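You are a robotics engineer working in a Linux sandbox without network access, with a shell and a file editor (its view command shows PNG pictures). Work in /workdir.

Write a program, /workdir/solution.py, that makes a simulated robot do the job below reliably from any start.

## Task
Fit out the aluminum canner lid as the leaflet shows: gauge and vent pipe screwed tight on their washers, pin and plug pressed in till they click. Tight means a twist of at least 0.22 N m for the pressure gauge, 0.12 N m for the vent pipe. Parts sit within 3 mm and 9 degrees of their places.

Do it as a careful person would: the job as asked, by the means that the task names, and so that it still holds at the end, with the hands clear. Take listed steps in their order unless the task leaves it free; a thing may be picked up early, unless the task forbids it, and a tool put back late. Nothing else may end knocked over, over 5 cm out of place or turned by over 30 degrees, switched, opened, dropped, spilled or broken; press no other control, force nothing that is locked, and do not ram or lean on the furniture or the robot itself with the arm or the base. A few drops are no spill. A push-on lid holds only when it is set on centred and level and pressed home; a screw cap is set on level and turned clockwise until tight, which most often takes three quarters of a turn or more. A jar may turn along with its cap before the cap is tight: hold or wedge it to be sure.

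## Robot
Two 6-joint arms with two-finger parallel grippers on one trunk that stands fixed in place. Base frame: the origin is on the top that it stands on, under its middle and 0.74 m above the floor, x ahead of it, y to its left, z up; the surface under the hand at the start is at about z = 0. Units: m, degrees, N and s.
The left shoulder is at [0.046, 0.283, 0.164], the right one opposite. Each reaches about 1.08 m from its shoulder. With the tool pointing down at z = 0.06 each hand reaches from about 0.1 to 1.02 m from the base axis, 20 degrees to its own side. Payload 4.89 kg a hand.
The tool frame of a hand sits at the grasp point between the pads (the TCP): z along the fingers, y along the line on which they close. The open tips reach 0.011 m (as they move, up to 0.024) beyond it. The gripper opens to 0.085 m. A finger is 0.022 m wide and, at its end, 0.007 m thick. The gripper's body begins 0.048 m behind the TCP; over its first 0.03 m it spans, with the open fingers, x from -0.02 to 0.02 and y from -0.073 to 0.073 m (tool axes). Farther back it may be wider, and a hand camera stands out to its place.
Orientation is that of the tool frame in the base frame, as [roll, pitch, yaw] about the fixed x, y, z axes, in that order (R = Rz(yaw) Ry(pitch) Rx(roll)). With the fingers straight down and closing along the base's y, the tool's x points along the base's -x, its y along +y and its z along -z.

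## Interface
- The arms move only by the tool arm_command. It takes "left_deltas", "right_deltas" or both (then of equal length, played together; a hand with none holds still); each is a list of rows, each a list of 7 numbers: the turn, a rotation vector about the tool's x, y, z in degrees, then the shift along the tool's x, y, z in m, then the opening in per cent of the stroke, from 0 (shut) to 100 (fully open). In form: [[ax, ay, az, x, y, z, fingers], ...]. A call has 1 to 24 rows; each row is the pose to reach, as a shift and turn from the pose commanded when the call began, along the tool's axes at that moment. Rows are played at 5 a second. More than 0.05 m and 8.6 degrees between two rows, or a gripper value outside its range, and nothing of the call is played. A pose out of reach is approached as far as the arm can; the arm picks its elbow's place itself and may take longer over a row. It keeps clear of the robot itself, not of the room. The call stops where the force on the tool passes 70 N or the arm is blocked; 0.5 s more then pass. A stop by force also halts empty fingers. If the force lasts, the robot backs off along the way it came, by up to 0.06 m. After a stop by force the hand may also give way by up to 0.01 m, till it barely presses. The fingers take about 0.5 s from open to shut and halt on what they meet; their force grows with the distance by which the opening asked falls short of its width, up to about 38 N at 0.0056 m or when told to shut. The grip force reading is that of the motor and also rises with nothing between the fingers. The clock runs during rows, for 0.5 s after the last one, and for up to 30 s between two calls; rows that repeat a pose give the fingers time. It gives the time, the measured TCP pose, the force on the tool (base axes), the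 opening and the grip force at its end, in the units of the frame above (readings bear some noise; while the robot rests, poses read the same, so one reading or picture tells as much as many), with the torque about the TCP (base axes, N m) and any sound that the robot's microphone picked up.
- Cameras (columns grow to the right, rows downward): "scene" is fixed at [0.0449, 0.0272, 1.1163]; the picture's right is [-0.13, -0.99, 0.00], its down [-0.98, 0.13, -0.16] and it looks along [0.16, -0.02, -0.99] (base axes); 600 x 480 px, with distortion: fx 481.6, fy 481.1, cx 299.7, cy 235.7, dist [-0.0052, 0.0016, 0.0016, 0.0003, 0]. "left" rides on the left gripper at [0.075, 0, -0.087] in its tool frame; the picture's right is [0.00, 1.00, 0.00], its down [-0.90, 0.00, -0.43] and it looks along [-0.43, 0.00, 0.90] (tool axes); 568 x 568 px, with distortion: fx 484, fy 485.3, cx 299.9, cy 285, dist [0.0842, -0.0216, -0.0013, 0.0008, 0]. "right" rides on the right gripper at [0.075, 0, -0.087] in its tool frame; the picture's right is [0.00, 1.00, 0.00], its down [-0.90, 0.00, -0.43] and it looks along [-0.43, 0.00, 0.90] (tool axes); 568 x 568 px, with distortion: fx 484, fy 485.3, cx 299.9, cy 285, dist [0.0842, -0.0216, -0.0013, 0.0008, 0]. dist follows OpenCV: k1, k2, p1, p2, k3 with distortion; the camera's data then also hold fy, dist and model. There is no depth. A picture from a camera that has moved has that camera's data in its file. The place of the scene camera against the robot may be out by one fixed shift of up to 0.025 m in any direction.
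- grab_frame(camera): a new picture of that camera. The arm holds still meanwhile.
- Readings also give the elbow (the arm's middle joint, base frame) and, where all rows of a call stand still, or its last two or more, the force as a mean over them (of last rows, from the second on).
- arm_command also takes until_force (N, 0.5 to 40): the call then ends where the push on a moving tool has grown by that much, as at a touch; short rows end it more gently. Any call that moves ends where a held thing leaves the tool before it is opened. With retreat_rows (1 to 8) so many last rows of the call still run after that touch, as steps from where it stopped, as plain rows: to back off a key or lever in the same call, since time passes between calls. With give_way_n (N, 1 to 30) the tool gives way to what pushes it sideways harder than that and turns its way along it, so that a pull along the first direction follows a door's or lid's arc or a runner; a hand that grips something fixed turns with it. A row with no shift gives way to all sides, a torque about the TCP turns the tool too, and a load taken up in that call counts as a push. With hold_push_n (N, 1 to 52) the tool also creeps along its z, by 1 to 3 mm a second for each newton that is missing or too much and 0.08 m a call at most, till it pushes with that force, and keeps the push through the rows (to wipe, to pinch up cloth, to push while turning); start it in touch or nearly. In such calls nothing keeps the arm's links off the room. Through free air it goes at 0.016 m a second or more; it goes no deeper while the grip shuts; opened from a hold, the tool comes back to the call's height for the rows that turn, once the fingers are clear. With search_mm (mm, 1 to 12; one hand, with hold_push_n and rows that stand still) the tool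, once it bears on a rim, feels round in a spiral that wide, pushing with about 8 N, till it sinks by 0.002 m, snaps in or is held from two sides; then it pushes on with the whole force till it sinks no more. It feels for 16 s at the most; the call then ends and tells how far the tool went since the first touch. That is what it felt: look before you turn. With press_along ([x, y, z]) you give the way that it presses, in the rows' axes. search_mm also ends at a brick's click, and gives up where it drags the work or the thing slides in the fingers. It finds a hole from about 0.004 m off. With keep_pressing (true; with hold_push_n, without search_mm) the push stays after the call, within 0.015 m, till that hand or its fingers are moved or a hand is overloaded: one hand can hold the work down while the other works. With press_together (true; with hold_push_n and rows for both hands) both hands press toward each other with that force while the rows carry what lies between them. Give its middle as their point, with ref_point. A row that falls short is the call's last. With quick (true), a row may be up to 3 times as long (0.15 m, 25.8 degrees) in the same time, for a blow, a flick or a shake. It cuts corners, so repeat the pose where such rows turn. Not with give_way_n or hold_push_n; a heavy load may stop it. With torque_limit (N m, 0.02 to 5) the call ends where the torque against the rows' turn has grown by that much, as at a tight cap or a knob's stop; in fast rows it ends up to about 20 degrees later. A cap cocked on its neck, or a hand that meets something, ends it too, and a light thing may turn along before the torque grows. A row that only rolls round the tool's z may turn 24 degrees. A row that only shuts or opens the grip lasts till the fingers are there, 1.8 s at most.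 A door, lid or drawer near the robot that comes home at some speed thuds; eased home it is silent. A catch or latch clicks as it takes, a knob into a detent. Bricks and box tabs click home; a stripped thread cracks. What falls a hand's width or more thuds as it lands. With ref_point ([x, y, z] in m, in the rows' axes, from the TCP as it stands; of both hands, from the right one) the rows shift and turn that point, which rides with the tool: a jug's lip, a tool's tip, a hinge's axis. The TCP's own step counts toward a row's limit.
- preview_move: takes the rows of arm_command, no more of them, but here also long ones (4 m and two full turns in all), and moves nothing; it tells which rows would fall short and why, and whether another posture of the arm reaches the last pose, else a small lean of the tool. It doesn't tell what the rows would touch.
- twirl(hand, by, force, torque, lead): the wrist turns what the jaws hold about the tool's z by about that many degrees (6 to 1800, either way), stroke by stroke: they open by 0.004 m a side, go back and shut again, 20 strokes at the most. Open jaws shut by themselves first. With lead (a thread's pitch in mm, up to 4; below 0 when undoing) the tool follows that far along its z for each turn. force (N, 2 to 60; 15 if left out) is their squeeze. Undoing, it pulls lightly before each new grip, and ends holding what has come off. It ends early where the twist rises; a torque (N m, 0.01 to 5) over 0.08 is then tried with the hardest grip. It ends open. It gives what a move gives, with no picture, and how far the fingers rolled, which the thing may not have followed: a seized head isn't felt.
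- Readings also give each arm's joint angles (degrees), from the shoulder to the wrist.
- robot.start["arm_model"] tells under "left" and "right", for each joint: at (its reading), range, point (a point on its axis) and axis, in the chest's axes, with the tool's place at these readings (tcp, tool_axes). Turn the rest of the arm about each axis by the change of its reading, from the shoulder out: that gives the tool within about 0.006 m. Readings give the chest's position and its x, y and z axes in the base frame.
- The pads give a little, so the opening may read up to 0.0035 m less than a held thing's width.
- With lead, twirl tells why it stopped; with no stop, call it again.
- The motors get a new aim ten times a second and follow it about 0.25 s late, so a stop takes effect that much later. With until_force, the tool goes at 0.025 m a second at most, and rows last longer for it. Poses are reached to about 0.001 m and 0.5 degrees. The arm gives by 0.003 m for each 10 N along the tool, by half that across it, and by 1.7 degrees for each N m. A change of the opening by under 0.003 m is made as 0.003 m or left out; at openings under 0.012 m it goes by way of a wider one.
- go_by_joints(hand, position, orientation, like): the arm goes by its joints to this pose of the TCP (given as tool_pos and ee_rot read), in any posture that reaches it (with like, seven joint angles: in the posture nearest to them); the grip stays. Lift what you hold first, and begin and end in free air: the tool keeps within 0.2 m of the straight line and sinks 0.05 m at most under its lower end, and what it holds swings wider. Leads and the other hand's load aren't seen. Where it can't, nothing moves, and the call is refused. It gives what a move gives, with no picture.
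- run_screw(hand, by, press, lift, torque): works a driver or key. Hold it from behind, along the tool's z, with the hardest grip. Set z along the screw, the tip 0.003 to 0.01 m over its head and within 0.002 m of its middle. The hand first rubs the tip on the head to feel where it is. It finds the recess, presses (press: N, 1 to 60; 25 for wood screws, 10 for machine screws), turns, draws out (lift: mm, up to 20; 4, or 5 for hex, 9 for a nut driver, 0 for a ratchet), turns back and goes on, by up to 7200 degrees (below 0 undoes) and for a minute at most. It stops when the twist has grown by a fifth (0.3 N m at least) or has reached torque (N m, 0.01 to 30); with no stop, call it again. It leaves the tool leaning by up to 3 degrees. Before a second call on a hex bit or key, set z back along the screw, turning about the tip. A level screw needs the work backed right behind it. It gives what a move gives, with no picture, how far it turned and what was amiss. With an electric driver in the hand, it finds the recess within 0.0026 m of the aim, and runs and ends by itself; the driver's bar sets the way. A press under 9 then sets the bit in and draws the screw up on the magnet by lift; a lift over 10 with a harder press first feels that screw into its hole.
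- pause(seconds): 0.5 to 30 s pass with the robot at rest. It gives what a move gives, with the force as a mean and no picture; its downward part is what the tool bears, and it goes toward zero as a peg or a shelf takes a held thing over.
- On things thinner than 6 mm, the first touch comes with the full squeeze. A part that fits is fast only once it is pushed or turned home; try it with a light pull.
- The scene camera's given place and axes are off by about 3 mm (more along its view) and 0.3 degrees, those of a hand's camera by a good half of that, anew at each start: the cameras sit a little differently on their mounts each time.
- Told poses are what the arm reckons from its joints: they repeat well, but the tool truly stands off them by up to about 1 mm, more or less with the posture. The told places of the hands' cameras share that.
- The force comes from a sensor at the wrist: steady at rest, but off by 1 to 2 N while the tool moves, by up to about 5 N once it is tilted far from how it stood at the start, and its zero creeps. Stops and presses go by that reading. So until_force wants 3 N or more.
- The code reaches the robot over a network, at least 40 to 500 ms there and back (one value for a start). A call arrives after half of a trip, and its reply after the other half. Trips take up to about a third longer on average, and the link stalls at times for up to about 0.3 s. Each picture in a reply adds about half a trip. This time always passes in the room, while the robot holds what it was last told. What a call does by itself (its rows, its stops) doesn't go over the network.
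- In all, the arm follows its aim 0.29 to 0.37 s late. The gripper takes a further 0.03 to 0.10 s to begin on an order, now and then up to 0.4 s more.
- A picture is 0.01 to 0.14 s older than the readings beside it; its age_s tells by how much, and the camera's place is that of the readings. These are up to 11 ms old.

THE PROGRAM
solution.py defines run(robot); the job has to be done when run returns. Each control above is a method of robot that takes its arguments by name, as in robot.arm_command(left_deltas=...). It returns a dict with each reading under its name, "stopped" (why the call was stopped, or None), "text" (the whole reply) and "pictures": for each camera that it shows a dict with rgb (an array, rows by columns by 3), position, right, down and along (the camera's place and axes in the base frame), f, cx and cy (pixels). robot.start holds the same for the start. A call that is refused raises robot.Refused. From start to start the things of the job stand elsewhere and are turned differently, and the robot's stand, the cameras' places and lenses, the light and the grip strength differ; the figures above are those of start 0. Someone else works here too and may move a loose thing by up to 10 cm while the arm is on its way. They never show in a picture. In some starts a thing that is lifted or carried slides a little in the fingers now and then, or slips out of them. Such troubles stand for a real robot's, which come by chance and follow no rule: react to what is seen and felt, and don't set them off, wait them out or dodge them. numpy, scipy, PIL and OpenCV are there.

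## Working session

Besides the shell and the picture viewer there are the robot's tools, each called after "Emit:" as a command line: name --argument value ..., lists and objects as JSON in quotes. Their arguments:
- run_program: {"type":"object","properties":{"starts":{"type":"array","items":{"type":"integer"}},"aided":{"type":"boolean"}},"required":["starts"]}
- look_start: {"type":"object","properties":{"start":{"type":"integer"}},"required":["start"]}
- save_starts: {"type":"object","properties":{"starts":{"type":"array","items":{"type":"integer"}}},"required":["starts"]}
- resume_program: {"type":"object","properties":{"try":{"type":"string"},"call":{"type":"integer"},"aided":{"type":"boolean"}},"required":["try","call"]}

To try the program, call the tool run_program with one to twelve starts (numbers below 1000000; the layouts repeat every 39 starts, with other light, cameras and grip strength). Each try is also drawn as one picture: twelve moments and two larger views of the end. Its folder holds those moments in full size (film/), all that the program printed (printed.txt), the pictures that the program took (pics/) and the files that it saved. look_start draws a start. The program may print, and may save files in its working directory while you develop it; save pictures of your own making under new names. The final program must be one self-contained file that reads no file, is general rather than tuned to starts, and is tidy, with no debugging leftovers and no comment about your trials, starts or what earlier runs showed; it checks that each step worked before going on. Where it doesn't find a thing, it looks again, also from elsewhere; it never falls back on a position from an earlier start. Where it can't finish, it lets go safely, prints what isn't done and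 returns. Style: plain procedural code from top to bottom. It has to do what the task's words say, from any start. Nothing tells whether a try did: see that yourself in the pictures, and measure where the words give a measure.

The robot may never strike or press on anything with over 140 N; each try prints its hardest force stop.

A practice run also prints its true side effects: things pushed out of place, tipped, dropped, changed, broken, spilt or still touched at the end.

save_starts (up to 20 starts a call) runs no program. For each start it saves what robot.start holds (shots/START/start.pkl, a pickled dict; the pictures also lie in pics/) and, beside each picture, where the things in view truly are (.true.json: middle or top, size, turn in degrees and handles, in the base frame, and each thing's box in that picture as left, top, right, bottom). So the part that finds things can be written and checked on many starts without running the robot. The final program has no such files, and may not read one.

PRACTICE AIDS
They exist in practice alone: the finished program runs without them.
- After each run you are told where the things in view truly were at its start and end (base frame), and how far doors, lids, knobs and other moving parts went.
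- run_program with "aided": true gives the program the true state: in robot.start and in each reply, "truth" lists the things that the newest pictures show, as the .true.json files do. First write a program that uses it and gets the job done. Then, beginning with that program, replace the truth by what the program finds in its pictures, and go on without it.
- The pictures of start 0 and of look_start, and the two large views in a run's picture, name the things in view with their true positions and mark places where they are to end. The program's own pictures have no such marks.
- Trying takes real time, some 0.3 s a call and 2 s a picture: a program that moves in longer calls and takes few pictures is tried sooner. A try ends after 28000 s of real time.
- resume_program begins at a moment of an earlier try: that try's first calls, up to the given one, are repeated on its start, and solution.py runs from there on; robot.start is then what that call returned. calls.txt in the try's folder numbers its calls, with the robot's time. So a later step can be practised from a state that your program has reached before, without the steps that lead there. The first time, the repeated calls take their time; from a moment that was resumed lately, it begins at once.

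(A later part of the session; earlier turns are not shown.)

```bash
cd /workdir && cat src/a_head.py src/g_fit.py
```

```text
"""Fits out the canner lid in the leaflet's order: plug and pin, washers, vent pipe, gauge, regulator, rings.

Lengths are in metres and angles in degrees. A pose is a pair of a position and a rotation matrix.
"""
import copy
import functools
import itertools

import cv2
import numpy as np
from scipy.optimize import least_squares, minimize
from scipy.spatial.transform import Rotation

MM = 0.001
HANDS = ("left", "right")
UP = np.array([0.0, 0.0, 1.0])
cell = {}


# ---------------------------------------------------------------- geometry

def turn(axis, angle):
    """The rotation by an angle about the axis 'x', 'y' or 'z'."""
    return Rotation.from_euler(axis, angle, degrees=True).as_matrix()


def tool_axes(yaw, lean=0.0):
    """Fingers down, the hand camera facing the heading yaw; a positive lean tips the fingers that way."""
    return turn("z", yaw) @ turn("y", 180 - lean)


def heading(vector):
    return float(np.degrees(np.arctan2(vector[1], vector[0])))


def direction(yaw):
    return np.array([np.cos(np.radians(yaw)), np.sin(np.radians(yaw)), 0.0])


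def wrap(angle, period=360.0):
    return (angle + period / 2) % period - period / 2


def angle_between(a, b):
    return float(np.degrees(np.arccos(np.clip(a @ b / norm(a) / norm(b), -1, 1))))


def swing_between(a, b):
    """The angle by which two poses are turned against each other."""
    return float(np.degrees(Rotation.from_matrix(a[1].T @ b[1]).magnitude()))


def norm(vector):
    return float(np.linalg.norm(vector))


def compose(outer, inner):
    return outer[0] + outer[1] @ inner[0], outer[1] @ inner[1]


def invert(pose):
    return -pose[1].T @ pose[0], pose[1].T


def shifted(pose, shift):
    return pose[0] + shift, pose[1]


def place(pose, points):
    """Points given in a pose's own axes, in the outer frame."""
    return np.asarray(points) @ pose[1].T + pose[0]



# ---------------------------------------------------------------- shapes

def lathe(material, *outline):
    """A convex round piece from (height, radius) pairs in mm: material, points and the surface normals there."""
    outline = np.array([(outline[0][0], 0), *outline, (outline[-1][0], 0)]) * MM
    spokes = np.array([direction(angle) for angle in range(0, 360, 15)])
    points, normals = [], []
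    for a, b in zip(outline, outline[1:]):
        rise, spread = (b - a) / norm(b - a)
        points += [a[0] * UP + a[1] * spokes, b[0] * UP + b[1] * spokes]
        normals += [rise * spokes - spread * UP] * 2
    return material, np.vstack(points), np.vstack(normals)


def cuboid(material, xs, ys, zs):
    return material, np.array(list(itertools.product(xs, ys, zs))) * MM, None


def moved(piece, pose):
    return piece[0], place(pose, piece[1]), None if piece[2] is None else piece[2] @ pose[1].T


def annulus(material, inner, outer, height):
    return [lathe(material, (0, outer), (height, outer)), lathe("gap", (0, inner)), lathe("gap", (height, inner))]


# Each part stands along its z, with z = 0 at the face that it is seated on.
DIAL_CENTRE = 0.043 * UP
DIAL = moved(lathe("steel", (-11.5, 26), (-10, 27), (10, 27), (11.5, 26)), (DIAL_CENTRE, turn("x", 90)))
THREAD = lathe("gold", (-11, 4), (-10, 4.8), (0, 4.8))
SHEET = (np.array([0.0, 0.0, 0.133]), turn("y", -54))
SHAPES = {
    "pin": [lathe("steel", (-13, 3), (-10, 4), (0, 4)), lathe("gold", (0, 8.5), (11, 8.5), (12, 7.5))],
    "plug": [lathe("black", (-9, 4.5), (-5.5, 6), (0, 6)), lathe("black", (0, 11), (8, 11), (11, 6))],
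    "vent": [THREAD, lathe("gold", (0, 9.3), (11, 9.3)), lathe("steel", (11, 3.25), (36, 3.25), (38, 2.5))],
    "gauge": [THREAD, lathe("gold", (0, 11.7), (11, 11.7)), lathe("gold", (11, 6), (17, 6)), DIAL],
    "regulator": [lathe("steel", (0, 19), (4, 19)), lathe("steel", (4, 9.75), (27, 9.75), (31, 8.25)),
                  lathe("black", (31, 8.25), (45, 8.25), (47, 6))],
    "ring": annulus("steel", 10.5, 20, 10),
    "red washer": annulus("red", 5.75, 13, 3),
    "blue washer": annulus("blue", 5.75, 10, 3),
    "block": [cuboid("wood", (-85, 85), (-30, 30), (0, 18))],
    "bar": [cuboid("wood", (-5, 5), (-26, 26), (0, 8))],
    "leaflet": [moved(cuboid("neutral", (-164, -90), (-210, 210), (0,)), SHEET),
                moved(cuboid("paper", (-90, -40), (-240, 240), (0,)), SHEET)],
}
SHAPES.update({"seated " + kind: [piece for piece in pieces if piece[1][:, 2].min() > -MM] for kind, pieces in SHAPES.items()})
# The tilts at which a thing comes to rest, each with the headings worth trying.
ALL_ROUND, HALF_ROUND = range(0, 360, 20), range(0, 180, 15)
RESTS = {
    "pin": {90: ALL_ROUND, 180: [0]}, "plug": {0: [0], 180: [0], 90: ALL_ROUND, 54: ALL_ROUND},
    "vent": {90: ALL_ROUND, 0: [0]}, "gauge": {90: ALL_ROUND, 0: HALF_ROUND}, "regulator": {0: [0], 103: ALL_ROUND}, "ring": {0: [0]},
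    "red washer": {0: [0]}, "blue washer": {0: [0]}, "block": {0: HALF_ROUND}, "leaflet": {0: range(-30, 31, 6)},
}


@functools.lru_cache(None)
def points_of(kind):
    return np.vstack([piece[1] for piece in SHAPES[kind]])


@functools.lru_cache(None)
def middle_of(kind):
    points = points_of(kind)
    return (points.min(axis=0) + points.max(axis=0)) / 2


@functools.lru_cache(None)
def span_of(kind):
    return np.linalg.norm(points_of(kind) - middle_of(kind), axis=1).max()


def resting(kind, spot, yaw, tilt):
    """The pose of a thing that rests on a spot, its middle straight above it. Upright on a block, it stands in a hole."""
    axes = turn("z", yaw) @ turn("x", tilt)
    position = spot - axes @ middle_of(kind)
    position[2] = spot[2] - (0 if tilt == 0 and spot[2] == BLOCK_TOP else (points_of(kind) @ axes[2]).min())
    return position, axes


# ---------------------------------------------------------------- fitting shapes to pictures

def ramp(values, no, yes):
    return np.clip((values - no) / (yes - no) * 2 - 1, -1, 1)


def fill_hull(image, pixels, value):
    if len(pixels) > 2:
        cv2.fillConvexPoly(image, cv2.convexHull(np.int32(np.clip(pixels, -1e4, 1e4) * 16)), value, shift=4)


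def table_tint(views):
    """The logarithmic colour of the table, which fills most of these views."""
    colours = np.log(np.vstack([view["rgb"][20:330:4, 20:-20:4].reshape(-1, 3) for view in views]) + 4)
    return np.median(colours - colours[:, 1:2], axis=0)


def hidden_in(view):
    """Marks the pixels that show the fingers or the picture's empty margin."""
    hidden = cv2.dilate(np.uint8(view["rgb"].max(axis=2) == 0), disc(5))
    tip, half = tip_reach(view["width"]) / MM, view["width"] / 2 / MM
    for side in (-1, 1):
        pad = cuboid(None, (-11.5, 11.5), (half, half + 8.5), (tip + 0.5, tip - 40))[1]
        link = np.vstack([cuboid(None, (-8, 8), (half + 5, half + 13), (tip - 5,))[1],
                          cuboid(None, (-20, 20), (half + 5, half + 50), (tip - 40, -48))[1]])
        for points in (pad, link):
            fill_hull(hidden, project(view, place(view["tool"], points * [1, side, 1])), 1)
    return hidden


def colour_maps(view):
    """For each material, how much every pixel looks like it: from -1 to 1, and 0 where the view is hidden."""
    if "maps" not in view:
        colours = np.log(cv2.GaussianBlur(view["rgb"], (0, 0), 0.8) + 4) - cell["tint"][view["hand"]]
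        red, blue, light = colours[..., 0] - colours[..., 1], colours[..., 2] - colours[..., 1], colours.mean(axis=2)
        shown = np.float32(1 - hidden_in(view))
        table = (np.abs(red) < 0.08) & (np.abs(blue) < 0.12) & (shown > 0)
        light -= np.median(light[table]) if table.sum() > 500 else np.median(light) - 0.75
        neutral = np.minimum(ramp(red, -0.07, -0.19), ramp(blue, -0.15, 0.0))
        maps = {"neutral": neutral, "steel": np.minimum(neutral, ramp(light, -0.5, -0.1)),
                "black": np.minimum(neutral, ramp(light, 0.3, -0.1)), "gold": ramp(blue, -0.45, -0.8),
                "wood": np.minimum(ramp(blue, -0.1, -0.3), ramp(blue, -0.9, -0.7)),
                "red": np.minimum(ramp(red, 0.2, 0.6), ramp(blue, -0.6, -0.3)),
                "blue": ramp(blue - red, 0.55, 0.95)}
        view["maps"] = {material: np.float32(values * shown) for material, values in maps.items()}
        view["light"] = np.float32(light)
    return view["maps"]


def window(view, kind, centre, half, pitch, steel="colour"):
    """The overhead maps round a point, for the materials of one kind of thing. Steel is told by "colour", "edges" or not at all."""
    materials = {piece[0] for piece in SHAPES[kind]} & set(colour_maps(view))
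    maps = {material: overhead(view, view["maps"][material], centre, half, pitch) for material in sorted(materials)}
    if steel != "colour" and maps.pop("steel", None) is not None and steel == "edges":
        blur = max(0.025 * span_of(kind) / pitch, 0.6)
        slope = blur * np.hypot(*np.gradient(cv2.GaussianBlur(overhead(view, view["light"], centre, half, pitch), (0, 0), blur)))
        maps["edges"] = np.float32(3 * slope / (slope + 0.02) - 1.5)
    return {"eye": camera_of(view)[0], "centre": centre, "pitch": pitch, "maps": maps}


def regions(sight, kind, pose, size):
    """For each material, where a thing would show it in a window, and the margin round it, which would not.

    Bare steel counts only where it mirrors the room; elsewhere it takes the colour of what is beneath.
    """
    names, eye, plane = [name for name in sight["maps"] if name != "edges"], sight["eye"], sight["centre"]
    labels, edges, *outlines = np.zeros((len(names) + 2, size, size), np.uint8)
    eye_height = place(invert(pose), eye)[2]
    for material, points, normals in sorted(SHAPES[kind], key=lambda piece: -abs(piece[1][:, 2].mean() - eye_height)):
        rays = place(pose, points) - eye
        pixels = (eye + rays * (plane[2] - eye[2]) / np.minimum(rays[:, 2:], -MM) - plane)[:, :2] / sight["pitch"] + size // 2
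        fill_hull(labels, pixels, 0 if material == "gap" else 255)
        if "edges" in sight["maps"]:
            trace_edges(edges, material, pixels, np.sum(rays * (normals @ pose[1].T), axis=1) < 0)
        if material in names:
            fill_hull(outlines[names.index(material)], pixels, 1)
            if material == "steel":
                normals = normals @ pose[1].T
                facing = -np.sum(rays * normals, axis=1)
                pixels = pixels[(facing > 0) & (rays[:, 2] + 2 * facing * normals[:, 2] > 0.25 * rays[:, 2])]
            fill_hull(labels, pixels, names.index(material) + 1)
    reach = np.ones((2 * max(2, int(0.1 * span_of(kind) / sight["pitch"])) + 1,) * 2, np.uint8)
    outside = np.uint8(labels == 0)
    parts = [(sight["maps"][name], np.uint8(labels == i + 1), cv2.dilate(outlines[i], reach) & outside)
             for i, name in enumerate(names)]
    if "edges" in sight["maps"]:
        parts.append((sight["maps"]["edges"], edges, cv2.dilate(edges, reach) - cv2.dilate(edges, reach[::2, ::2])))
    return parts


def likeness(sights, kind, pose):
    """How well windows agree with a thing at a pose: 1 at best, about 0 for none."""
    total = 0.0
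    for sight in sights:
        parts = regions(sight, kind, pose, len(next(iter(sight["maps"].values()))))
        scores = [(cv2.mean(values, inside)[0] - cv2.mean(values, margin)[0]) / 2 for values, inside, margin in parts]
        total += np.average(scores, weights=[cv2.countNonZero(inside) ** 0.3 + 1e-6 for _, inside, _ in parts])
    return float(total / len(sights))


def refine(views, kind, pose, motions, stiffness=0.0, ignore=(), fineness=70):
    """The best likeness near a pose and the pose that has it.

    Each motion is a row of a shift in mm and a turn about the thing's middle in degrees, in the base frame.
    """
    middle, span = place(pose, middle_of(kind)), span_of(kind)
    sights = [window(view, kind, middle, 2 * span, span / fineness, ignore) for view in views]

    def stepped(x):
        motion = x @ motions
        swing = Rotation.from_rotvec(motion[3:], degrees=True).as_matrix()
        return middle + motion[:3] * MM + swing @ (pose[0] - middle), swing @ pose[1]

    def cost(x):
        return np.sum(stiffness * x ** 2) - likeness(sights, kind, stepped(x))

    x = np.zeros(len(motions))
    for reach in (span / 0.012, span / 0.04):
        simplex = x + np.vstack([0 * x, np.eye(len(x))]) * reach
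        x = minimize(cost, x, method="Nelder-Mead", options={"initial_simplex": simplex, "xatol": reach / 12, "fatol": 1}).x
    return likeness(sights, kind, stepped(x)), stepped(x)


def level_motions(kind, pose):
    """The ways in which a resting thing can lie differently: along x, along y and, unless it stands round, in heading."""
    motions = np.eye(6)[[0, 1, 5]] * [1, 1, 1, 1, 1, 0.06 / span_of(kind)]
    return motions[:2] if abs(pose[1][2, 2]) > 0.99 and len(RESTS[kind].get(0, [0])) == 1 else motions


def scan(view, kind, spot, reach, ignore=()):
    """For each resting tilt, the pose within reach of a spot that a coarse search likes best, with its likeness."""
    span = span_of(kind)
    pitch, found = span / 14, []
    for tilt, yaws in RESTS[kind].items():
        centre = place(resting(kind, spot, 0, tilt), middle_of(kind))
        sight, best = window(view, kind, centre, 2 * span + reach, pitch, ignore), (0.0, None)
        if max(values.max() for values in sight["maps"].values()) < 0.3:
            continue
        for yaw in yaws:
            pose = resting(kind, spot, yaw, tilt)
            parts = regions(sight, kind, pose, 57)
            scores = [cv2.matchTemplate(values, np.float32(inside / (inside.sum() + 1) - margin / (margin.sum() + 1)), cv2.TM_CCORR)
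                      for values, inside, margin in parts]
            scores = np.average(scores, axis=0, weights=[inside.sum() ** 0.3 + 1e-6 for _, inside, _ in parts]) / 2
            _, score, _, peak = cv2.minMaxLoc(scores)
            if score > best[0]:
                best = score, shifted(pose, np.r_[(np.array(peak) - len(scores) // 2) * pitch, 0])
        found += [best] if best[1] else []
    return found
```

```bash
cd /workdir && cat src/h_world.py src/i_look.py
```

```text
# ---------------------------------------------------------------- what stands where

LID_TOP, LID_RADIUS, BLOCK_TOP = 0.030, 0.135, 0.018
PARTS = ("plug", "pin", "blue washer", "red washer", "vent", "gauge", "regulator", "ring 1", "ring 2")
LIKELY = 0.5
# The material that gives a thing away, and the size in mm of the patch that it makes.
TELLTALES = {"pin": ("gold", 14), "plug": ("black", 20), "vent": ("gold", 16), "gauge": ("steel", 42), "ring": ("steel", 36),
             "regulator": ("black", 16), "red washer": ("red", 24), "blue washer": ("blue", 20), "block": ("wood", 80)}


def kind_of(name):
    return name.rstrip(" 12")


def middle(name, pose=None):
    return place(pose or cell["things"][name], middle_of(kind_of(name)))


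def solids_of(kind, pose):
    """Boxes and cylinders that fill a thing."""
    solids = []
    for material, points, normals in SHAPES[kind]:
        size, centre = np.ptp(points, axis=0), (points.min(axis=0) + points.max(axis=0)) / 2
        if normals is None:
            solids.append(box(compose(pose, (centre, np.eye(3))), *size))
        elif abs(size[0] - size[1]) > MM:
            solids.append(cylinder(compose(pose, (centre, turn("x", 90))), size[0] / 2, size[1]))
        elif material != "gap":
            solids.append(cylinder(compose(pose, (centre, np.eye(3))), size[0] / 2, size[2]))
    return solids


def lid_solids():
    if cell["lid"] is None:
        return []
    pose = shifted(cell["lid"], LID_TOP / 2 * UP)
    return [cylinder(pose, LID_RADIUS, LID_TOP), box(pose, 0.336, 0.08, LID_TOP)]


def leaflet_solids():
    """The leaflet with some room round it, least at its foot; till it has been seen, the whole back of the table."""
    if "leaflet" not in cell["things"]:
        return [box((np.array([0.7, 0, 0.135]), np.eye(3)), 0.36, 0.9, 0.27)]
    sheet = compose(cell["things"]["leaflet"], SHEET)
    return [box(compose(sheet, (np.array([0, 0, -0.044]), np.eye(3))), 0.345, 0.44, 0.1),
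            box(compose(sheet, (np.array([0.03, 0, -0.04]), np.eye(3))), 0.285, 0.46, 0.11)]


def wall_solids():
    """The wall, which may begin right behind the leaflet, and bounds to both sides, where others work."""
    back = max(0.7, cell["things"]["leaflet"][0][0] + 0.1) if "leaflet" in cell["things"] else 0.7
    return [box((np.array(centre), np.eye(3)), 2, 2, 2) for centre in ([back + 1, 0, 0], [0, 2.12, 0], [0, -2.12, 0])]


def known_solids(without=()):
    """Everything on and round the table, but for what a hand holds."""
    solids = lid_solids() + leaflet_solids() + wall_solids()
    for name, pose in cell["things"].items():
        if name not in (*without, cell["held"], "leaflet"):
            solids += solids_of(kind_of(name), pose)
    return solids


def load_balls(hand):
    """Balls that fill what a hand holds, in the tool's axes."""
    if cell["held"] is None or cell["holder"] != hand:
        return None
    balls = []
    for (centre, axes), (radius, half) in solids_of(kind_of(cell["held"]), cell["in hand"]):
        size = min(radius, half)
        steps = np.linspace(-1, 1, 5)[:, None] * (half - size) * axes[:, 2]
        rim = [axes @ direction(angle) * (radius - size) for angle in range(0, 360, 45)]
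        balls += [np.r_[centre + step, size] for step in (steps if half > radius else rim)]
    return np.array(balls)


def clutter_height():
    return 0.085 if "leaflet" not in cell["things"] else max([0.05] + [
        place(pose, points_of(kind_of(name)))[:, 2].max() for name, pose in cell["things"].items()
        if name in PARTS and name not in cell["fitted"] and name != cell["held"]])


def support(point):
    """The spot under a point on which a thing would rest: on the lid, a block, a bar or the table."""
    carriers = lid_solids()[:1] + [solids_of(kind_of(name), pose)[0] for name, pose in cell["things"].items()
                                   if kind_of(name) in ("block", "bar")]
    tops = [centre[2] + half[-1] for (centre, axes), half in carriers
            if distance_to(((centre, axes), half), np.r_[point[:2], centre[2]]) < 0]
    return np.r_[point[:2], round(max(tops, default=0.0), 4)]


def robot_solids():
    """The trunk and the feet of both arms."""
    feet = [cylinder((cell["base"][hand] * [1, 1, 0.7], np.eye(3)), 0.072, 0.23) for hand in HANDS]
    return trunk_solids() + feet


def in_line_of_sight(eye, points, solids):
    """For rows of points, whether no solid lies between them and the eye."""
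    rays = eye + np.linspace(0, 1, 40)[:, None, None] * (np.atleast_2d(points) - eye)
    return np.all([distance_to(solid, rays).min(axis=0) > 0.004 for solid in solids], axis=0)


def screens():
    return robot_solids() + (leaflet_solids() if "leaflet" in cell["things"] else [])


def shown_in(view, points):
    """For rows of points, whether the view has them in plain sight."""
    pixels = project(view, np.atleast_2d(points))
    columns, rows = np.clip(pixels, 0, np.array(view["rgb"].shape[1::-1]) - 1).astype(int).T
    return (hidden_in(view)[rows, columns] == 0) & in_line_of_sight(camera_of(view)[0], points, screens())


def unseen_on(spot):
    """Steel cannot be told from the lid."""
    return ("steel",) if spot[2] > LID_TOP - MM else ()


def blobs(view, material, size, centre, half):
    """Points near centre round which a view shows a patch of a material, about this size."""
    pitch = size / 10
    values = overhead(view, colour_maps(view)[material], centre, half + size, pitch)
    contrast = cv2.GaussianBlur(values, (0, 0), 4) - cv2.GaussianBlur(values, (0, 0), 10)
    rows, columns = np.nonzero((contrast > 0.3) & (contrast == cv2.dilate(contrast, np.ones((25, 25)))))
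    order = np.argsort(-contrast[rows, columns])
    points = centre + (np.stack([columns, rows, 0 * rows], axis=1)[order] - [len(values) // 2] * np.array([1, 1, 0])) * pitch
    return points[shown_in(view, points)][:8] if len(points) else []


def sightings(views, kind, centre=np.array([0.35, 0, 0]), half=0.72, on_lid=False):
    """Likeness and pose wherever the views show something like a thing of this kind, the likeliest first."""
    material, size = TELLTALES[kind]
    rough, reach = [], 0.06 if kind == "ring" else 0.012 + 0.6 * span_of(kind)
    for view in views:
        for point in blobs(view, material, size * MM, np.r_[centre[:2], 0.02], half):
            spot = support(point) * [1, 1, kind != "block"]
            if "washer" in kind and spot[2] == BLOCK_TOP and "bar 1" not in cell["things"]:
                spot[2] += 0.008
            on_handle = any(distance_to(solid, point) < 0 for solid in lid_solids()[1:]) and spot[2] == 0
            if not on_handle and (not unseen_on(spot) or on_lid and material != "steel"):
                rough += [(*entry, view, unseen_on(spot)) for entry in scan(view, kind, spot, reach, unseen_on(spot))]
    found = []
    for score, pose, view, ignore in sorted(rough, key=lambda entry: -entry[0]):
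        if score > 0.25 and len(found) < 8 and sum(norm(middle(kind, pose) - middle(kind, other)) < 0.025 for _, other in found) < 2:
            found.append(refine([view], kind, pose, level_motions(kind, pose), ignore=ignore, fineness=35))
    return sorted(found, key=lambda entry: -entry[0])


def see_seated(views, kind, pose):
    """The likeness and pose of a part that sits on the lid near a pose."""
    return refine(views, "seated " + kind, pose, np.eye(6)[:2], ignore=("steel",))


def see_leaflet(views):
    """The likeness and pose of the leaflet, from the three views that show most of it. It stands clear of the lid."""
    rough = [entry for view in views for y in (-0.25, 0, 0.25) for entry in scan(view, "leaflet", np.array([0.6, y, 0]), 0.14)]
    fits, span = [], span_of("leaflet")
    for _, pose in sorted(rough, key=lambda entry: -entry[0])[:8]:
        scores = [likeness([window(view, "leaflet", middle("leaflet", pose), 2 * span, span / 40)], "leaflet", pose) for view in views]
        score, pose = refine([views[i] for i in np.argsort(scores)[-3:]], "leaflet", pose, level_motions("leaflet", pose), fineness=40)
        foot = place(compose(pose, SHEET), np.linspace([-0.164, -0.2, 0], [-0.164, 0.2, 0], 9))
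        if all(distance_to(solid, foot).min() > 0 for solid in lid_solids()[:1]):
            fits.append((score, pose))
    return max(fits, key=lambda entry: entry[0], default=(0, None))


# ---------------------------------------------------------------- looking round

# Survey views for the left hand (mirrored for the right one): the point looked at, heading and lean.
SURVEYS = ([((0.47, 0.40), 0, -10), ((0.45, 0.02), 0, -10), ((0.17, 0.14), -90, -15), ((0.12, -0.28), -90, 10)],
           [((0.36, 0.52), 60, -15), ((0.62, 0.30), -40, 0), ((0.30, -0.12), -60, -25), ((0.03, -0.2), -120, 10),
            ((0.22, -0.48), -90, 25)])


def viewing_pose(point, distance, yaw, lean):
    """The tool pose that has a point in the middle of the hand camera's picture."""
    axes = tool_axes(yaw, lean)
    return point - axes @ (CAMERA_PLACE + distance * CAMERA_AXES[:, 2]), axes


def survey_views(plan):
    views = []
    for hand in sorted(HANDS, key=lambda hand: np.abs(joints_of(hand) - PARKED).max() < 5):
        cell["opening"][hand] = STROKE
        for (x, y), yaw, lean in plan:
            side = mirror(hand)[1]
            try:
                travel(hand, viewing_pose(np.array([x, y * side, 0]), 0.46, yaw * side, lean))
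                views.append(snap(hand))
            except Setback as trouble:
                print("Skipped a view:", trouble)
    return views


def look_at(point, earlier=(), distance=0.2, hands=HANDS, without=(), along=None):
    """A close view of a point, from well aside of the earlier ones, or as nearly along a level line as may be."""
    poses = [viewing_pose(point, distance, yaw, lean) for lean in (0, -12, 12, -25, 25, 38) for yaw in range(0, 360, 15)]
    eyes = np.array([place(pose, CAMERA_PLACE) for pose in poses])
    solids, best = known_solids(), (np.inf, None, None)
    costs = np.array([angle_between(pose[1][:, 2], -UP) / 25 for pose in poses])
    blinds = known_solids(without) + robot_solids()
    costs += [4 * (not in_line_of_sight(eye, point + 0.1 * (eye - point), blinds)[0]) for eye in eyes]
    for view in earlier:
        costs += [max(0, 46 - angle_between(eye - point, camera_of(view)[0] - point)) / 8 for eye in eyes]
    if along is not None:
        costs += 8 * np.maximum(0.6 - np.abs((eyes - point) @ along) / distance, 0)
    for hand in hands:
        joints = inverse(hand, *map(np.array, zip(*poses)))
        free = clearance(hand, joints, STROKE, solids, load_balls(hand)) > 0.008
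        total = np.where(free, costs + np.abs(joints - joints_of(hand)).max(axis=1) / 150, np.inf)
        best = min(best, (total.min(), hand, poses[total.argmin()]), key=lambda entry: entry[0])
    if best[1] is None:
        raise Setback("there is no way to look there")
    if load_balls(best[1]) is None:
        cell["opening"][best[1]] = STROKE
    travel(best[1], best[2])
    return snap(best[1])


def set_lid(pose):
    """Notes where the lid is, and with it the parts on it."""
    cell["lid"] = pose
    for name, seat in cell["fitted"].items():
        cell["things"][name] = compose(pose, seat)


def taken(kind, pose, name):
    """Whether a sighting is of something else that is known."""
    others, point = [other for other in cell["things"] if other in PARTS and other not in (name, cell["held"])], middle(kind, pose)
    return any(norm((middle(other) - point)[:2]) < 0.016 or distance_to(solid, point) < 0.003
               for other in others for solid in solids_of(kind_of(other), cell["things"][other]))


def note_parts(views, names, **where):
    """Gives each of these parts the likeliest sighting that no other thing accounts for."""
    found = [(score - 0.15 * bool(unseen_on(support(pose[0]))), kind, pose) for kind in sorted({kind_of(name) for name in names})
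             for score, pose in sightings(views, kind, **where)]
    for name in names:
        cell["things"].pop(name, None)
    for score, kind, pose in sorted(found, key=lambda entry: -entry[0]):
        wanted = [name for name in names if kind_of(name) == kind and name not in cell["things"]]
        doubted = any(other == kind and norm(point - middle(kind, pose)) < 0.02 for other, point in cell["false"])
        if wanted and score > 0.45 and not doubted and not taken(kind, pose, wanted[0]):
            cell["things"][wanted[0]] = pose


def note_furniture(views):
    """Finds the lid and the leaflet."""
    lids = [see_lid(view, np.array([0.35, 0]), 0.33) for view in views]
    pose, marks = max(lids, key=lambda entry: len(entry[1]), default=(None, {}))
    if pose:
        set_lid(pose)
    score, pose = see_leaflet(views)
    if score > 0.3:
        cell["things"]["leaflet"] = pose


def note_blocks(views):
    """Finds the blocks and the holes in them, as points on each block with their diameters."""
    found = []
    for score, pose in sightings(views, "block"):
        if score > 0.45 and all(norm(pose[0] - other[0]) > 0.055 for other in found):
            found.append(pose)
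    for name in [name for name in cell["things"] if kind_of(name) in ("block", "bar")]:
        del cell["things"][name]
    cell["holes"] = []
    for name, pose in zip(("block 1", "block 2"), found):
        cell["things"][name] = pose
        spots = [(place(invert(pose), point), size) for view in views if shown_in(view, pose[0] + BLOCK_TOP * UP)[0]
                 for point, size in dark_spots(view, pose[0] + BLOCK_TOP * UP, 0.1) if size > 0.008]
        spots = [(point, size) for point, size in spots if abs(point[0]) < 0.075 and abs(point[1]) < 0.02]
        while spots:
            same = [spot for spot in spots if norm(spot[0] - spots[0][0]) < 0.008]
            spots = [spot for spot in spots if norm(spot[0] - same[0][0]) >= 0.008]
            cell["holes"].append((name, np.mean([spot[0] for spot in same], axis=0), np.median([spot[1] for spot in same])))


def note_bars():
    """A washer that lies above a block has a bar under it, across the block."""
    for number, washer in (("1", "blue washer"), ("2", "red washer")):
        pose = cell["things"].get(washer)
        for name, block in list(cell["things"].items()):
            if pose and kind_of(name) == "block" and washer not in cell["fitted"]:
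                along, across, _ = place(invert(block), pose[0])
                if abs(along) < 0.085 and abs(across) < 0.03:
                    cell["things"]["bar " + number] = place(block, [along, 0, BLOCK_TOP]), block[1]


def take_stock(views):
    """Finds everything that is not yet on the lid."""
    note_blocks(views)
    note_parts(views, [name for name in PARTS if name not in cell["fitted"]], on_lid=True)
    note_bars()


def look_round(thorough=False):
    views = survey_views(SURVEYS[0] + SURVEYS[1] * thorough)
    note_furniture(views)
    take_stock(views)


def face_forward(pose):
    """The standing gauge's pose, turned so that its printed face looks along its -y."""
    centre = place(pose, DIAL_CENTRE)
    view = look_at(centre, without=["gauge"], along=pose[1][:, 1])
    side = np.sign((camera_of(view)[0] - centre) @ pose[1][:, 1])
    x, z = np.meshgrid(*[np.arange(-20, 20, 0.4)] * 2)
    pixels = project(view, place(pose, np.stack([x, 0 * x + 11.5 * side, z + 43], axis=2) * MM))
    grey = cv2.remap(view["rgb"].mean(axis=2), pixels.astype(np.float32), None, cv2.INTER_LINEAR)
    strokes = grey < 0.8 * cv2.morphologyEx(cv2.GaussianBlur(grey, (0, 0), 0.7), cv2.MORPH_CLOSE, disc(9))
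    printed = strokes[np.hypot(x, z) < 19].mean() > 0.04
    print('  face',side,round(strokes[np.hypot(x, z) < 19].mean(),3),round((camera_of(view)[0] - centre) @ pose[1][:, 1]/0.2,2)); cv2.imwrite(f"face{cell['robot'].n}.png",np.uint8(np.hstack([grey,strokes*255]))[::-1]) #D
    return pose if printed == (side < 0) else (pose[0], pose[1] @ turn("z", 180))


def inspect(name, point):
    """Looks at a point from two sides; the likeness and pose of the part there."""
    kind, spot = kind_of(name), support(point)
    ignore, views = unseen_on(spot), [look_at(point, without=[name])]
    rough = scan(views[0], kind, spot, 0.025, ignore)
    if max([score for score, _ in rough], default=0) < 0.3:
        return 0.0, None
    views.append(look_at(point, views, without=[name]))
    missing = [other for other in PARTS if other not in cell["things"]]
    if missing:
        note_parts(views, missing, centre=point, half=0.1)
    score, pose = max((refine(views, kind, pose, level_motions(kind, pose), ignore=ignore) for _, pose in rough), key=lambda entry: entry[0])
    axes = pose[1].T if kind == "gauge" else np.array([np.cross(UP, pose[1][:, 2]), UP])
    tipping = np.vstack([np.eye(6)[:3], np.c_[0 * axes, axes * 0.1 / span_of(kind)]])
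    loose_score, loose = refine(views, kind, pose, tipping, 2e-4, ignore)
    print('  inspect', name, round(score,2), round(loose_score,2), middle(name,pose)*1e3, (middle(name,loose)-middle(name,pose))*1e3, round(angle_between(pose[1][:,2],UP)), round(angle_between(pose[1][:,2],loose[1][:,2]),1)); terr(name,pose) #D
    if "washer" in kind:
        bars = [bar for other, bar in cell["things"].items() if kind_of(other) == "bar" and norm(bar[0] - pose[0]) < 0.025]
        return score, (pose[0], (bars + [pose])[0][1])
    return (loose_score, loose) if loose_score > score + 0.05 else (score, pose)


def locate(name):
    """Finds a loose part exactly: where it was last seen, or else after looking all round again."""
    for attempt in range(5):
        if name in cell["things"]:
            point = middle(name)
            score, pose = inspect(name, point)
            if score > LIKELY:
                cell["things"][name] = pose
                return
            if attempt:
                cell["false"].append((kind_of(name), point))
        print('  survey for',name) #D
        look_round(thorough=attempt > 0)
    raise Setback(f"the {name} is not to be found")
```

```bash
cd /workdir && cat src/j_hands.py src/k_take.py
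```

```text
# ---------------------------------------------------------------- planning grasps

# Where the pads meet a part: the ends of that line and the width there in mm, and the turns about its axis that will do.
ANY_SPIN, ALONG_BAR = range(0, 360, 15), (70, 90, 110, 250, 270, 290)
GRIPS = {"pin": ((0, 0, 0), (0, 0, 11), 17, ANY_SPIN), "plug": ((0, 0, 0), (0, 0, 8), 22, ANY_SPIN),
         "vent": ((0, 0, 18), (0, 0, 35), 6.5, ANY_SPIN), "gauge": ((0, -10, 43), (0, 10, 43), 54, (0, 180)),
         "regulator": ((0, 0, 10), (0, 0, 27), 19.5, ANY_SPIN), "ring": ((0, 0, 1), (0, 0, 9), 40, ANY_SPIN),
         "red washer": ((0, 0, 0), (0, 0, 3), 26, ANY_SPIN), "blue washer": ((0, 0, 0), (0, 0, 3), 20, ANY_SPIN)}
SCREWING_GRIPS = {"vent": ((0, 0, 0), (0, 0, 11), 17.3, range(30, 360, 60)), "gauge": ((0, 0, 46), (0, 0, 66), 23, (90, 270))}
HEXAGON = (0, 0, 0), (0, 0, 11), 19, ANY_SPIN
# The lowest level on a part, in mm, that the fingers may come to, since it is wider below.
LOWEST = {"vent": 13, "regulator": 6}
PAD_HALF_WIDTH = 0.011
HOVER = 0.06
YAWS = range(0, 360, 15)


def backed(pose, distance):
    """A tool pose drawn back along the fingers."""
    return shifted(pose, -distance * pose[1][:, 2])


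def rolled(pose, angle):
    """A tool pose turned about the fingers, clockwise as seen from behind."""
    return pose[0], pose[1] @ turn("z", angle)


def floor_under(pose, height):
    """A level in the base frame, as an upward direction and a height in a part's own axes."""
    return pose[1][2], height - pose[0][2]


def walls_beside(name, pose, room):
    """The sides of what stands close to a part, with some room before them, in the same form as floors."""
    point, walls = middle(name, pose), []
    for solid in known_solids([name]):
        gap, *probes = distance_to(solid, point + np.vstack([np.zeros(3), MM * np.eye(3)]))
        away = (np.array(probes) - gap) / MM
        if 0 < gap < 0.02 and away[2] < 0.9:
            walls.append((away @ pose[1], away @ (point - pose[0]) - gap + room))
    return walls


def hold_on(grip_line, axes, floors):
    """How good the best grip with these tool axes is, and its tool pose on the part; the tips stay above the floors."""
    first, last, width = (np.array(value) * MM for value in grip_line[:3])
    line = (np.linspace(first, last, 7) - (first + last) / 2) @ axes
    across, depth = (grid.ravel() for grid in np.meshgrid(np.arange(-10, 10.1, 0.5) * MM, np.arange(-4, 16, 0.25) * MM))
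    cover = np.minimum(PAD_HALF_WIDTH - np.abs(line[:, :1] - across), depth - line[:, 2:])
    worth = np.clip(cover / (0.1 * width + 0.002) + 0.3, 0, 1.3).mean(axis=0) - np.abs(across) - 0.5 * depth
    tips = (first + last) / 2 + np.outer(across, axes[:, 0]) + np.outer(depth, axes[:, 2])
    for up, lowest in floors:
        worth[tips @ up - PAD_HALF_WIDTH * abs(axes[:, 0] @ up) - (width / 2 + 0.007) * abs(axes[:, 1] @ up) < lowest] = -1
    best = worth.argmax()
    return worth[best], (tips[best] - tip_reach(width) * axes[:, 2], axes)


def ease_of(hand, tools, opening, spot, without=()):
    """For tool poses over a spot: how freely the hand gets there and away, or -inf where it does not."""
    solids = [(shifted(pose, -0.006 * UP), half) if distance_to((pose, half), spot - MM * UP) < 0 else (pose, half)
              for pose, half in known_solids(without)]
    positions, axes = map(np.array, zip(*tools))
    joints = inverse(hand, positions, axes)
    gaps = clearance(hand, joints, opening, solids)
    for back, up in ((0.012, 0), (0.03, 0), (HOVER, 0), (0, 0.02), (0, HOVER)):
        free = gaps > MM
        if free.any():
            way = inverse(hand, positions[free] - back * axes[free, :, 2] + up * UP, axes[free])
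            gaps[free] = np.minimum(gaps[free], clearance(hand, way, opening, solids))
    strain = np.sum(((joints[:, [2, 4, 5]] - [100, 90, 0]) / [110, 120, 400]) ** 2, axis=1)
    return np.where(gaps > MM, 150 * np.minimum(gaps, 0.008) - strain, -np.inf)


def grip_styles(kind, goal):
    """Grip lines, each with the tool's axes on the part, the floors for the finger tips and a handicap.

    Without a goal, it is the grip for screwing. A part that is only laid elsewhere may also be taken end to end.
    """
    if not goal:
        return [(SCREWING_GRIPS[kind], tool_axes(90), [(UP, 1.5 * MM)], 0)]
    floors = [(UP, LOWEST[kind] * MM)] if kind in LOWEST else []
    styles = [(GRIPS[kind], turn("y", skew) @ tool_axes(90, pitch), floors, abs(skew) / 40)
              for pitch in range(-170, 181, 10) for skew in (range(-60, 61, 15) if kind == "gauge" else [0])]
    if kind in ("pin", "plug", "vent") and abs(goal[1][2, 2]) < 0.1:
        ends = middle_of(kind) / MM, middle_of(kind) / MM, np.ptp(points_of(kind)[:, 2]) / MM, ANY_SPIN
        styles += [(ends, turn("z", spin) @ turn("x", 90), [], 1) for spin in ANY_SPIN]
        styles += [(HEXAGON, tool_axes(90, pitch), [], 0.5) for pitch in range(-170, 181, 10) if kind == "vent"]
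    return [style for style in styles if (goal[1] @ style[1])[2, 2] < -0.15]


def grasps(name, pose, goal, walls=()):
    """The ways to take a part so that it can be set down like the goal pose, the best first."""
    kind, spot, holds = kind_of(name), support(middle(name, pose)), []
    gap = -0.01 * MM if "washer" in kind else 1.5 * MM
    ground = support(middle(name, goal))[2] if goal else None
    # On the table a part is let go a little early, so there the tips may reach farther down it.
    ground = [floor_under(goal, ground + gap if ground else -MM)] if goal else []
    for grip_line, canonical, floors, handicap in grip_styles(kind, goal):
        for spin in ALONG_BAR if "washer" in kind and BLOCK_TOP < spot[2] < LID_TOP else grip_line[3]:
            about = np.zeros(3), turn("z", spin)
            turned = compose(pose, about)
            axes = turned[1] @ canonical
            if abs(axes[2, 1]) < (0.2 if kind == "gauge" else 0.135) and axes[2, 2] < -0.15:
                bounds = [floor_under(turned, spot[2] + gap)] + [(away @ about[1], level) for away, level in walls]
                worth, hold = hold_on(grip_line, canonical, floors + ground + bounds)
                if worth > 0.3:
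                    leans = np.array([angle_between(axes[:, 2], -UP), angle_between((goal or pose)[1] @ canonical[:, 2], -UP)])
                    holds.append({"worth": 1.5 * worth - np.sum(leans / 50 + (leans / 150) ** 2) - handicap, "width": grip_line[2] * MM,
                                  "hold": compose(about, hold), "later": hold if goal else compose(about, hold)})
    found = []
    cell["things"][name], known = pose, cell["things"].get(name)
    for hand, room, width in itertools.product(HANDS, (0.006, 0.003), {hold["width"] for hold in holds}):
        opening, alike = max(width + 2 * room, 0.013), [hold for hold in holds if hold["width"] == width]
        ease = ease_of(hand, [compose(pose, hold["hold"]) for hold in alike], opening, spot)
        found += [{**hold, "worth": hold["worth"] + free + 20 * room, "hand": hand, "opening": opening}
                  for hold, free in zip(alike, ease) if free > -np.inf]
    cell["things"][name] = known
    return sorted(found, key=lambda grasp: -grasp["worth"])


def best_setting(name, hand, hold, width, goals):
    """Of the goal poses for a part, the one that a hand with this hold reaches most freely, and how freely."""
    tools = [shifted(compose(goal, hold), 0.004 * UP) for goal in goals]
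    ease = ease_of(hand, tools, width + 0.01, support(goals[0][0]), [name])
    return ease.max(), goals[ease.argmax()]


def plan_transfer(name, pose, goals, screwing=False):
    """A grasp and a goal that go together, or None."""
    best, settings, like = (-np.inf, None), {}, None if screwing else goals[0]
    for grasp in grasps(name, pose, like) or [grasp for room in (0.002, 0.006) if walls_beside(name, pose, room)
                                              for grasp in grasps(name, pose, like, walls_beside(name, pose, room))]:
        key = grasp["hand"], grasp["later"][1].tobytes()
        if key not in settings and (len(settings) < 12 or best[1] is None and len(settings) < 40):
            settings[key] = best_setting(name, grasp["hand"], grasp["later"], grasp["width"], goals)
            worth, goal = grasp["worth"] + settings[key][0], settings[key][1]
            best = max(best, (worth, ({**grasp, "worth": worth}, goal)), key=lambda entry: entry[0])
    return best[1]


def free_spots(name, count=3):
    """Open places on the table, well within reach."""
    grid = np.array([(x, y, 0.0) for x in np.arange(0.25, 0.62, 0.025) for y in np.arange(-0.5, 0.51, 0.025)])
    solids = known_solids([name]) + robot_solids()
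    room = np.min([distance_to(solid, grid + 0.012 * UP) for solid in solids], axis=0)
    aside = np.linalg.norm(grid - middle(name), axis=1)
    worth, spots = np.minimum(room, 0.11) - 0.04 * aside - 0.15 * np.abs(grid[:, 0] - 0.42), []
    for _ in range(count):
        spots.append(grid[worth.argmax()])
        worth[np.linalg.norm(grid - spots[-1], axis=1) < 0.12] = -1
    return spots


def socket_goals(name):
    """Poses in which a threaded part stands in a free hole of a block; the gauge keeps out of the shoulders' sweep."""
    holes = [place(cell["things"][block], point) for block, point, size in cell["holes"] if 0.0104 < size < 0.0125]
    others = [solid for other in PARTS if other != name and other in cell["things"]
              for solid in solids_of(kind_of(other), cell["things"][other])]
    holes = [hole for hole in holes if all(distance_to(solid, hole + 0.005 * UP) > 0.015 for solid in others)]
    holes = [hole for hole in holes if name != "gauge" or all(norm((hole - base)[:2]) > 0.225 for base in cell["base"].values())]
    if not holes:
        raise Setback(f"there is no hole to stand the {name} in")
    return [(hole, turn("z", yaw)) for hole in holes for yaw in YAWS]


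def plan_staging(name, goals):
    """A grasp and a pose on the open table from which, if may be, the part can be brought to one of the goals."""
    kind, pose, best = kind_of(name), cell["things"][name], (-np.inf, None)
    tilts = [sign * tilt for tilt in RESTS[kind] for sign in (1, -1) if 45 < tilt < 135 or sign > 0 and kind not in SCREWING_GRIPS]
    for spot, tilt, yaw in itertools.product(free_spots(name), tilts, range(0, 360, 45)):
        staged = resting(kind, spot, yaw, tilt)
        plan = plan_transfer(name, pose, [staged])
        if plan:
            sequel = plan_transfer(name, staged, goals)
            best = max(best, (sequel[0]["worth"] if sequel else plan[0]["worth"] - 20, plan), key=lambda entry: entry[0])
        if best[0] > 0.4:
            break
    if best[1] is None:
        raise Setback(f"the {name} cannot be reached")
    return best[1]


# ---------------------------------------------------------------- taking and putting down

SQUEEZE = 0.009


def still_held():
    return cell["held"] is not None and abs(width_of(cell["holder"]) - cell["grip width"]) < 0.003


def check_grip():
    if cell["held"] and not still_held():
        raise Setback(f"the {cell['held']} has slipped out of the fingers")


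def approach(hand, goal, step=0.002):
    """Moves toward a tool pose till the tool bears on something; how far it then is from that pose.

    A touch that is felt in motion counts only if a small further push meets resistance, too.
    """
    free, way = force_on(hand), goal[0] - cell["aim"][hand][0]
    way = way / norm(way)
    for _ in range(8):
        if not glide(hand, goal, step, until_force=3.5)["stopped"]:
            break
        touch = pose_of(hand)[0], goal[1]
        play(hand, [shifted(touch, 1.5 * MM * way)] * 2)
        push = force_on(hand) - free
        print('     touch',round((goal[0]-touch[0])@way*1e3,1),'push',push,'moved',round((pose_of(hand)[0]-touch[0])@way*1e3,1)) #D
        if push @ way < -2 and (pose_of(hand)[0] - touch[0]) @ way < 1.2 * MM:
            play(hand, [touch] * 2)
            return float((goal[0] - touch[0]) @ way)
    return float((goal[0] - pose_of(hand)[0]) @ way)


def pick(name, grasp):
    """Takes a part, after a last look at it from just above."""
    hand, hold, width = grasp["hand"], grasp["hold"], grasp["width"]
    kind, pose = kind_of(name), cell["things"][name]
    tool, cell["opening"][hand] = compose(pose, hold), grasp["opening"]
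    travel(hand, backed(tool, HOVER))
    score, seen = refine([snap(hand)], kind, pose, level_motions(kind, pose), ignore=unseen_on(support(pose[0])))
    print('  pick', name, hand, round(score,2), (middle(name, seen) - middle(name))*1e3, 'lean', round(angle_between(compose(pose, hold)[1][:,2],-UP)), 'open', round(grasp['opening'],3), 'worth', round(grasp['worth'],2)); terr(name,seen) #D
    if score < 0.25 or norm(middle(name, seen) - middle(name)) > 0.005:
        raise Setback(f"the {name} is no longer where it was")
    settle(hand, backed(tool, 0.03))
    if "washer" in kind:
        glide(hand, backed(tool, 0.004))
        there = approach(hand, backed(tool, -0.004), 0.001) < 0.007
    else:
        there = approach(hand, tool, 0.005) < 0.002
    rep(hand,f'  at {(pose_of(hand)[0]-tool[0])*1e3}') #D
    if "out of reach" in cell["now"]["text"]:
        cell["blocked"][hand].append(joints_of(hand))
    reached = grip(hand, width - SQUEEZE) if there else 0
    for _ in range(3 if kind == "vent" and width > 0.01 else 0):
        if reached > width + 0.6 * MM:
            grip(hand, grasp["opening"])
            tool = rolled(tool, 20)
            glide(hand, tool)
            reached = grip(hand, width - SQUEEZE)
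    rep(hand, '  gripped') #D
    if not width - 0.004 < reached < width + 0.003:
        grip(hand, grasp["opening"])
        settle(hand, backed(tool, HOVER), 0.01)
        raise Setback(f"the fingers missed the {name}")
    cell.update({"held": name, "holder": hand, "in hand": invert(grasp["later"]), "grip width": reached})
    cell["taken as"] = compose(tool, cell["in hand"])[1]
    trh('gripped') #D
    for _ in range(3):
        if not glide(hand, shifted(tool, HOVER * UP), 0.01)["stopped"]:
            break
    trh('lifted') #D
    check_grip()


def let_go(hand):
    """Opens the fingers and draws the hand back."""
    if cell["held"]:
        cell["things"][cell["held"]] = compose(pose_of(hand), cell["in hand"])
    grip(hand, max(width_of(hand), cell["grip width"] + 0.011))
    cell["held"] = None
    learn_aim(hand)
    settle(hand, backed(cell["aim"][hand], HOVER), 0.01)


def push_down(hand, free, most):
    """Pushes straight down, harder with each step, till a click is heard or the push has grown to most."""
    for _ in range(25):
        if cell["clicked"] or force_on(hand)[2] - free > most:
            break
        play(hand, [shifted(cell["aim"][hand], -1.5 * MM * UP)] * 2)
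        rep(hand,'    press') #D


def level_axes(tool):
    """Two level directions: in the plane of a tool's pads, and across it."""
    yaw = heading(tool[1][:, 1])
    return direction(yaw - 90), direction(yaw)


def insert(tool, depth, slack, push=0):
    """Lowers the held part into or over what takes it, till it is within slack of a tool pose that lies this deep.

    Where it lands on the rim, it is tried a little aside, mostly in the plane of the pads, where it may have slid.
    Returns the upward force that the tool read in free air.
    """
    hand, (along, across) = cell["holder"], level_axes(tool)
    travel(hand, shifted(tool, (depth + 0.02) * UP))
    for a, b in ((0, 0), (2, 0), (-2, 0), (0, 1.5), (0, -1.5), (4, 0), (-4, 0), (6, 0), (-6, 0)):
        trial = shifted(tool, (a * along + b * across) * MM)
        settle(hand, shifted(trial, (depth + 0.007) * UP))
        check_grip()
        free = force_on(hand)[2]
        approach(hand, shifted(trial, -0.004 * UP))
        if push:
            push_down(hand, free, push)
        rep(hand,f'  insert {a} {b} short {(pose_of(hand)[0][2] - tool[0][2])*1e3:.1f}'); trh() #D
        check_grip()
        if cell["clicked"] or pose_of(hand)[0][2] - tool[0][2] < slack:
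            return free
        glide(hand, shifted(trial, (depth + 0.009) * UP))
    raise Setback(f"the {cell['held']} does not go in")


def peek(tool, target):
    """A picture from near a tool pose that shows the target past the fingers and what they hold."""
    hand, load = cell["holder"], solids_of(kind_of(cell["held"]), cell["in hand"])
    ring, (along, across) = target + 0.011 * np.array([direction(angle) for angle in range(0, 360, 60)]), level_axes(tool)
    shifts = [up * UP + a * along + b * across for up in (0.03, 0.05, 0.08, 0.11)
              for a in (0, -0.02, 0.02, -0.04, 0.04, -0.07, 0.07) for b in (0, -0.04, 0.04, -0.07, 0.07)]
    for shift, tip in sorted(itertools.product(shifts, (0, -20, -40)), key=lambda entry: norm(entry[0]) - entry[1] / 600):
        trial = {**cell["last view"], "hand": hand, "tool": (tool[0] + shift, tool[1] @ turn("y", tip)), "width": width_of(hand)}
        blinds = [(compose(trial["tool"], pose), half) for pose, half in load]
        blinds += solids_of("gauge", cell["things"]["gauge"]) if "gauge" in cell["fitted"] else []
        if (np.abs(project(trial, ring) - 284).max() < 250 and shown_in(trial, ring).all()
                and in_line_of_sight(camera_of(trial)[0], ring, blinds).all()
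                and clearance(hand, inverse(hand, *trial["tool"]), width_of(hand), known_solids(), load_balls(hand))[0] > 0.008):
            print('  peek', shift*1e3, tip) #D
            travel(hand, trial["tool"])
            check_grip()
            view = snap(hand)
            trh('peek') #D
            return view
    raise Setback("there is no way to see where the part goes")


def hole_near(view, point, reach):
    """The middle of the hole that a view shows within reach of a point, or None."""
    spots = [spot for spot, size in dark_spots(view, point, reach + 0.017) if size > 0.007 and norm(spot - point) < reach]
    return spots[0] if spots else None


def note_roll(view):
    """Corrects the pose of a gauge that is held by its rim by how far it has rolled, which its brass stem shows."""
    facing = {**view, "tool": (np.zeros(3), tool_axes(0, 40))}
    pose = compose(facing["tool"], cell["in hand"])
    lever = np.radians(middle("gauge", pose) - place(pose, DIAL_CENTRE)) / MM
    motions = np.array([np.r_[np.cross(axis, lever), axis] for axis in (pose[1][:, 1], facing["tool"][1][:, 1])])
    score, seen = refine([facing], "gauge", pose, motions, 2e-4, ("steel",), 150)
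    roll = turn("y", Rotation.from_matrix(pose[1].T @ seen[1]).as_rotvec(degrees=True)[1])
    print('  roll',round(score,2),Rotation.from_matrix(pose[1].T @ seen[1]).as_rotvec(degrees=True)) #D
    if score > 0.4:
        cell["in hand"] = compose(cell["in hand"], (DIAL_CENTRE - roll @ DIAL_CENTRE, roll))


def stand_in_block(goal):
    """Stands the held part in a block's hole."""
    name, hand, hold = cell["held"], cell["holder"], invert(cell["in hand"])
    hole = hole_near(peek(compose(goal, hold), goal[0]), goal[0], 0.012)
    if hole is None:
        cell["holes"] = []
        raise Setback("the block's hole is not where it was")
    print('  hole',(hole-goal[0])*1e3) #D
    block = min((other for other, _, _ in cell["holes"]), key=lambda other: norm(middle(other) - hole))
    cell["things"][block] = shifted(cell["things"][block], hole - goal[0])
    if name == "gauge":
        travel(hand, compose((hole + 0.035 * UP, goal[1]), hold))
        note_roll(snap(hand))
    insert(compose((hole, goal[1]), invert(cell["in hand"])), 0.011, 0.0065)
    let_go(hand)
    cell["things"][name] = hole, goal[1]


def lay_down(goal):
    """Lets the held part go just above the table."""
    name, hand = cell["held"], cell["holder"]
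    tool = compose(goal, invert(cell["in hand"]))
    travel(hand, shifted(tool, 0.03 * UP))
    check_grip()
    glide(hand, shifted(tool, 0.015 * UP))
    approach(hand, shifted(tool, 0.003 * UP))
    let_go(hand)
    cell["things"][name] = goal


def put_aside():
    """Puts the held part on an open spot, the same way up as it was taken."""
    name, hand, hold = cell["held"], cell["holder"], invert(cell["in hand"])
    settings = []
    for spot in free_spots(name):
        position = spot - (points_of(kind_of(name)) @ cell["taken as"][2]).min() * UP
        goals = [(position, turn("z", yaw) @ cell["taken as"]) for yaw in YAWS]
        settings.append(best_setting(name, hand, hold, width_of(hand), goals))
    lay_down(max(settings, key=lambda entry: entry[0])[1])


def fetch(name):
    """Ends with a part held so that it can be seated; on the way it may be turned and put down again."""
    threaded = name in SCREWING_GRIPS
    for _ in range(5):
        if threaded and not cell["holes"]:
            look_round()
        locate(name)
        pose = cell["things"][name]
        if threaded and pose[1][2, 2] > 0.98:
            pose = cell["things"][name] = face_forward(pose) if name == "gauge" else pose
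            plan = plan_transfer(name, pose, seat_goals(name), screwing=True)
            if plan:
                return pick(name, plan[0])
        goals = socket_goals(name) if threaded else seat_goals(name)
        direct = plan_transfer(name, pose, goals)
        grasp, goal = direct or plan_staging(name, goals)
        pick(name, grasp)
        if not direct:
            lay_down(goal)
        elif threaded:
            stand_in_block(goal)
        else:
            return
    raise Setback(f"the {name} will not stand upright")
```

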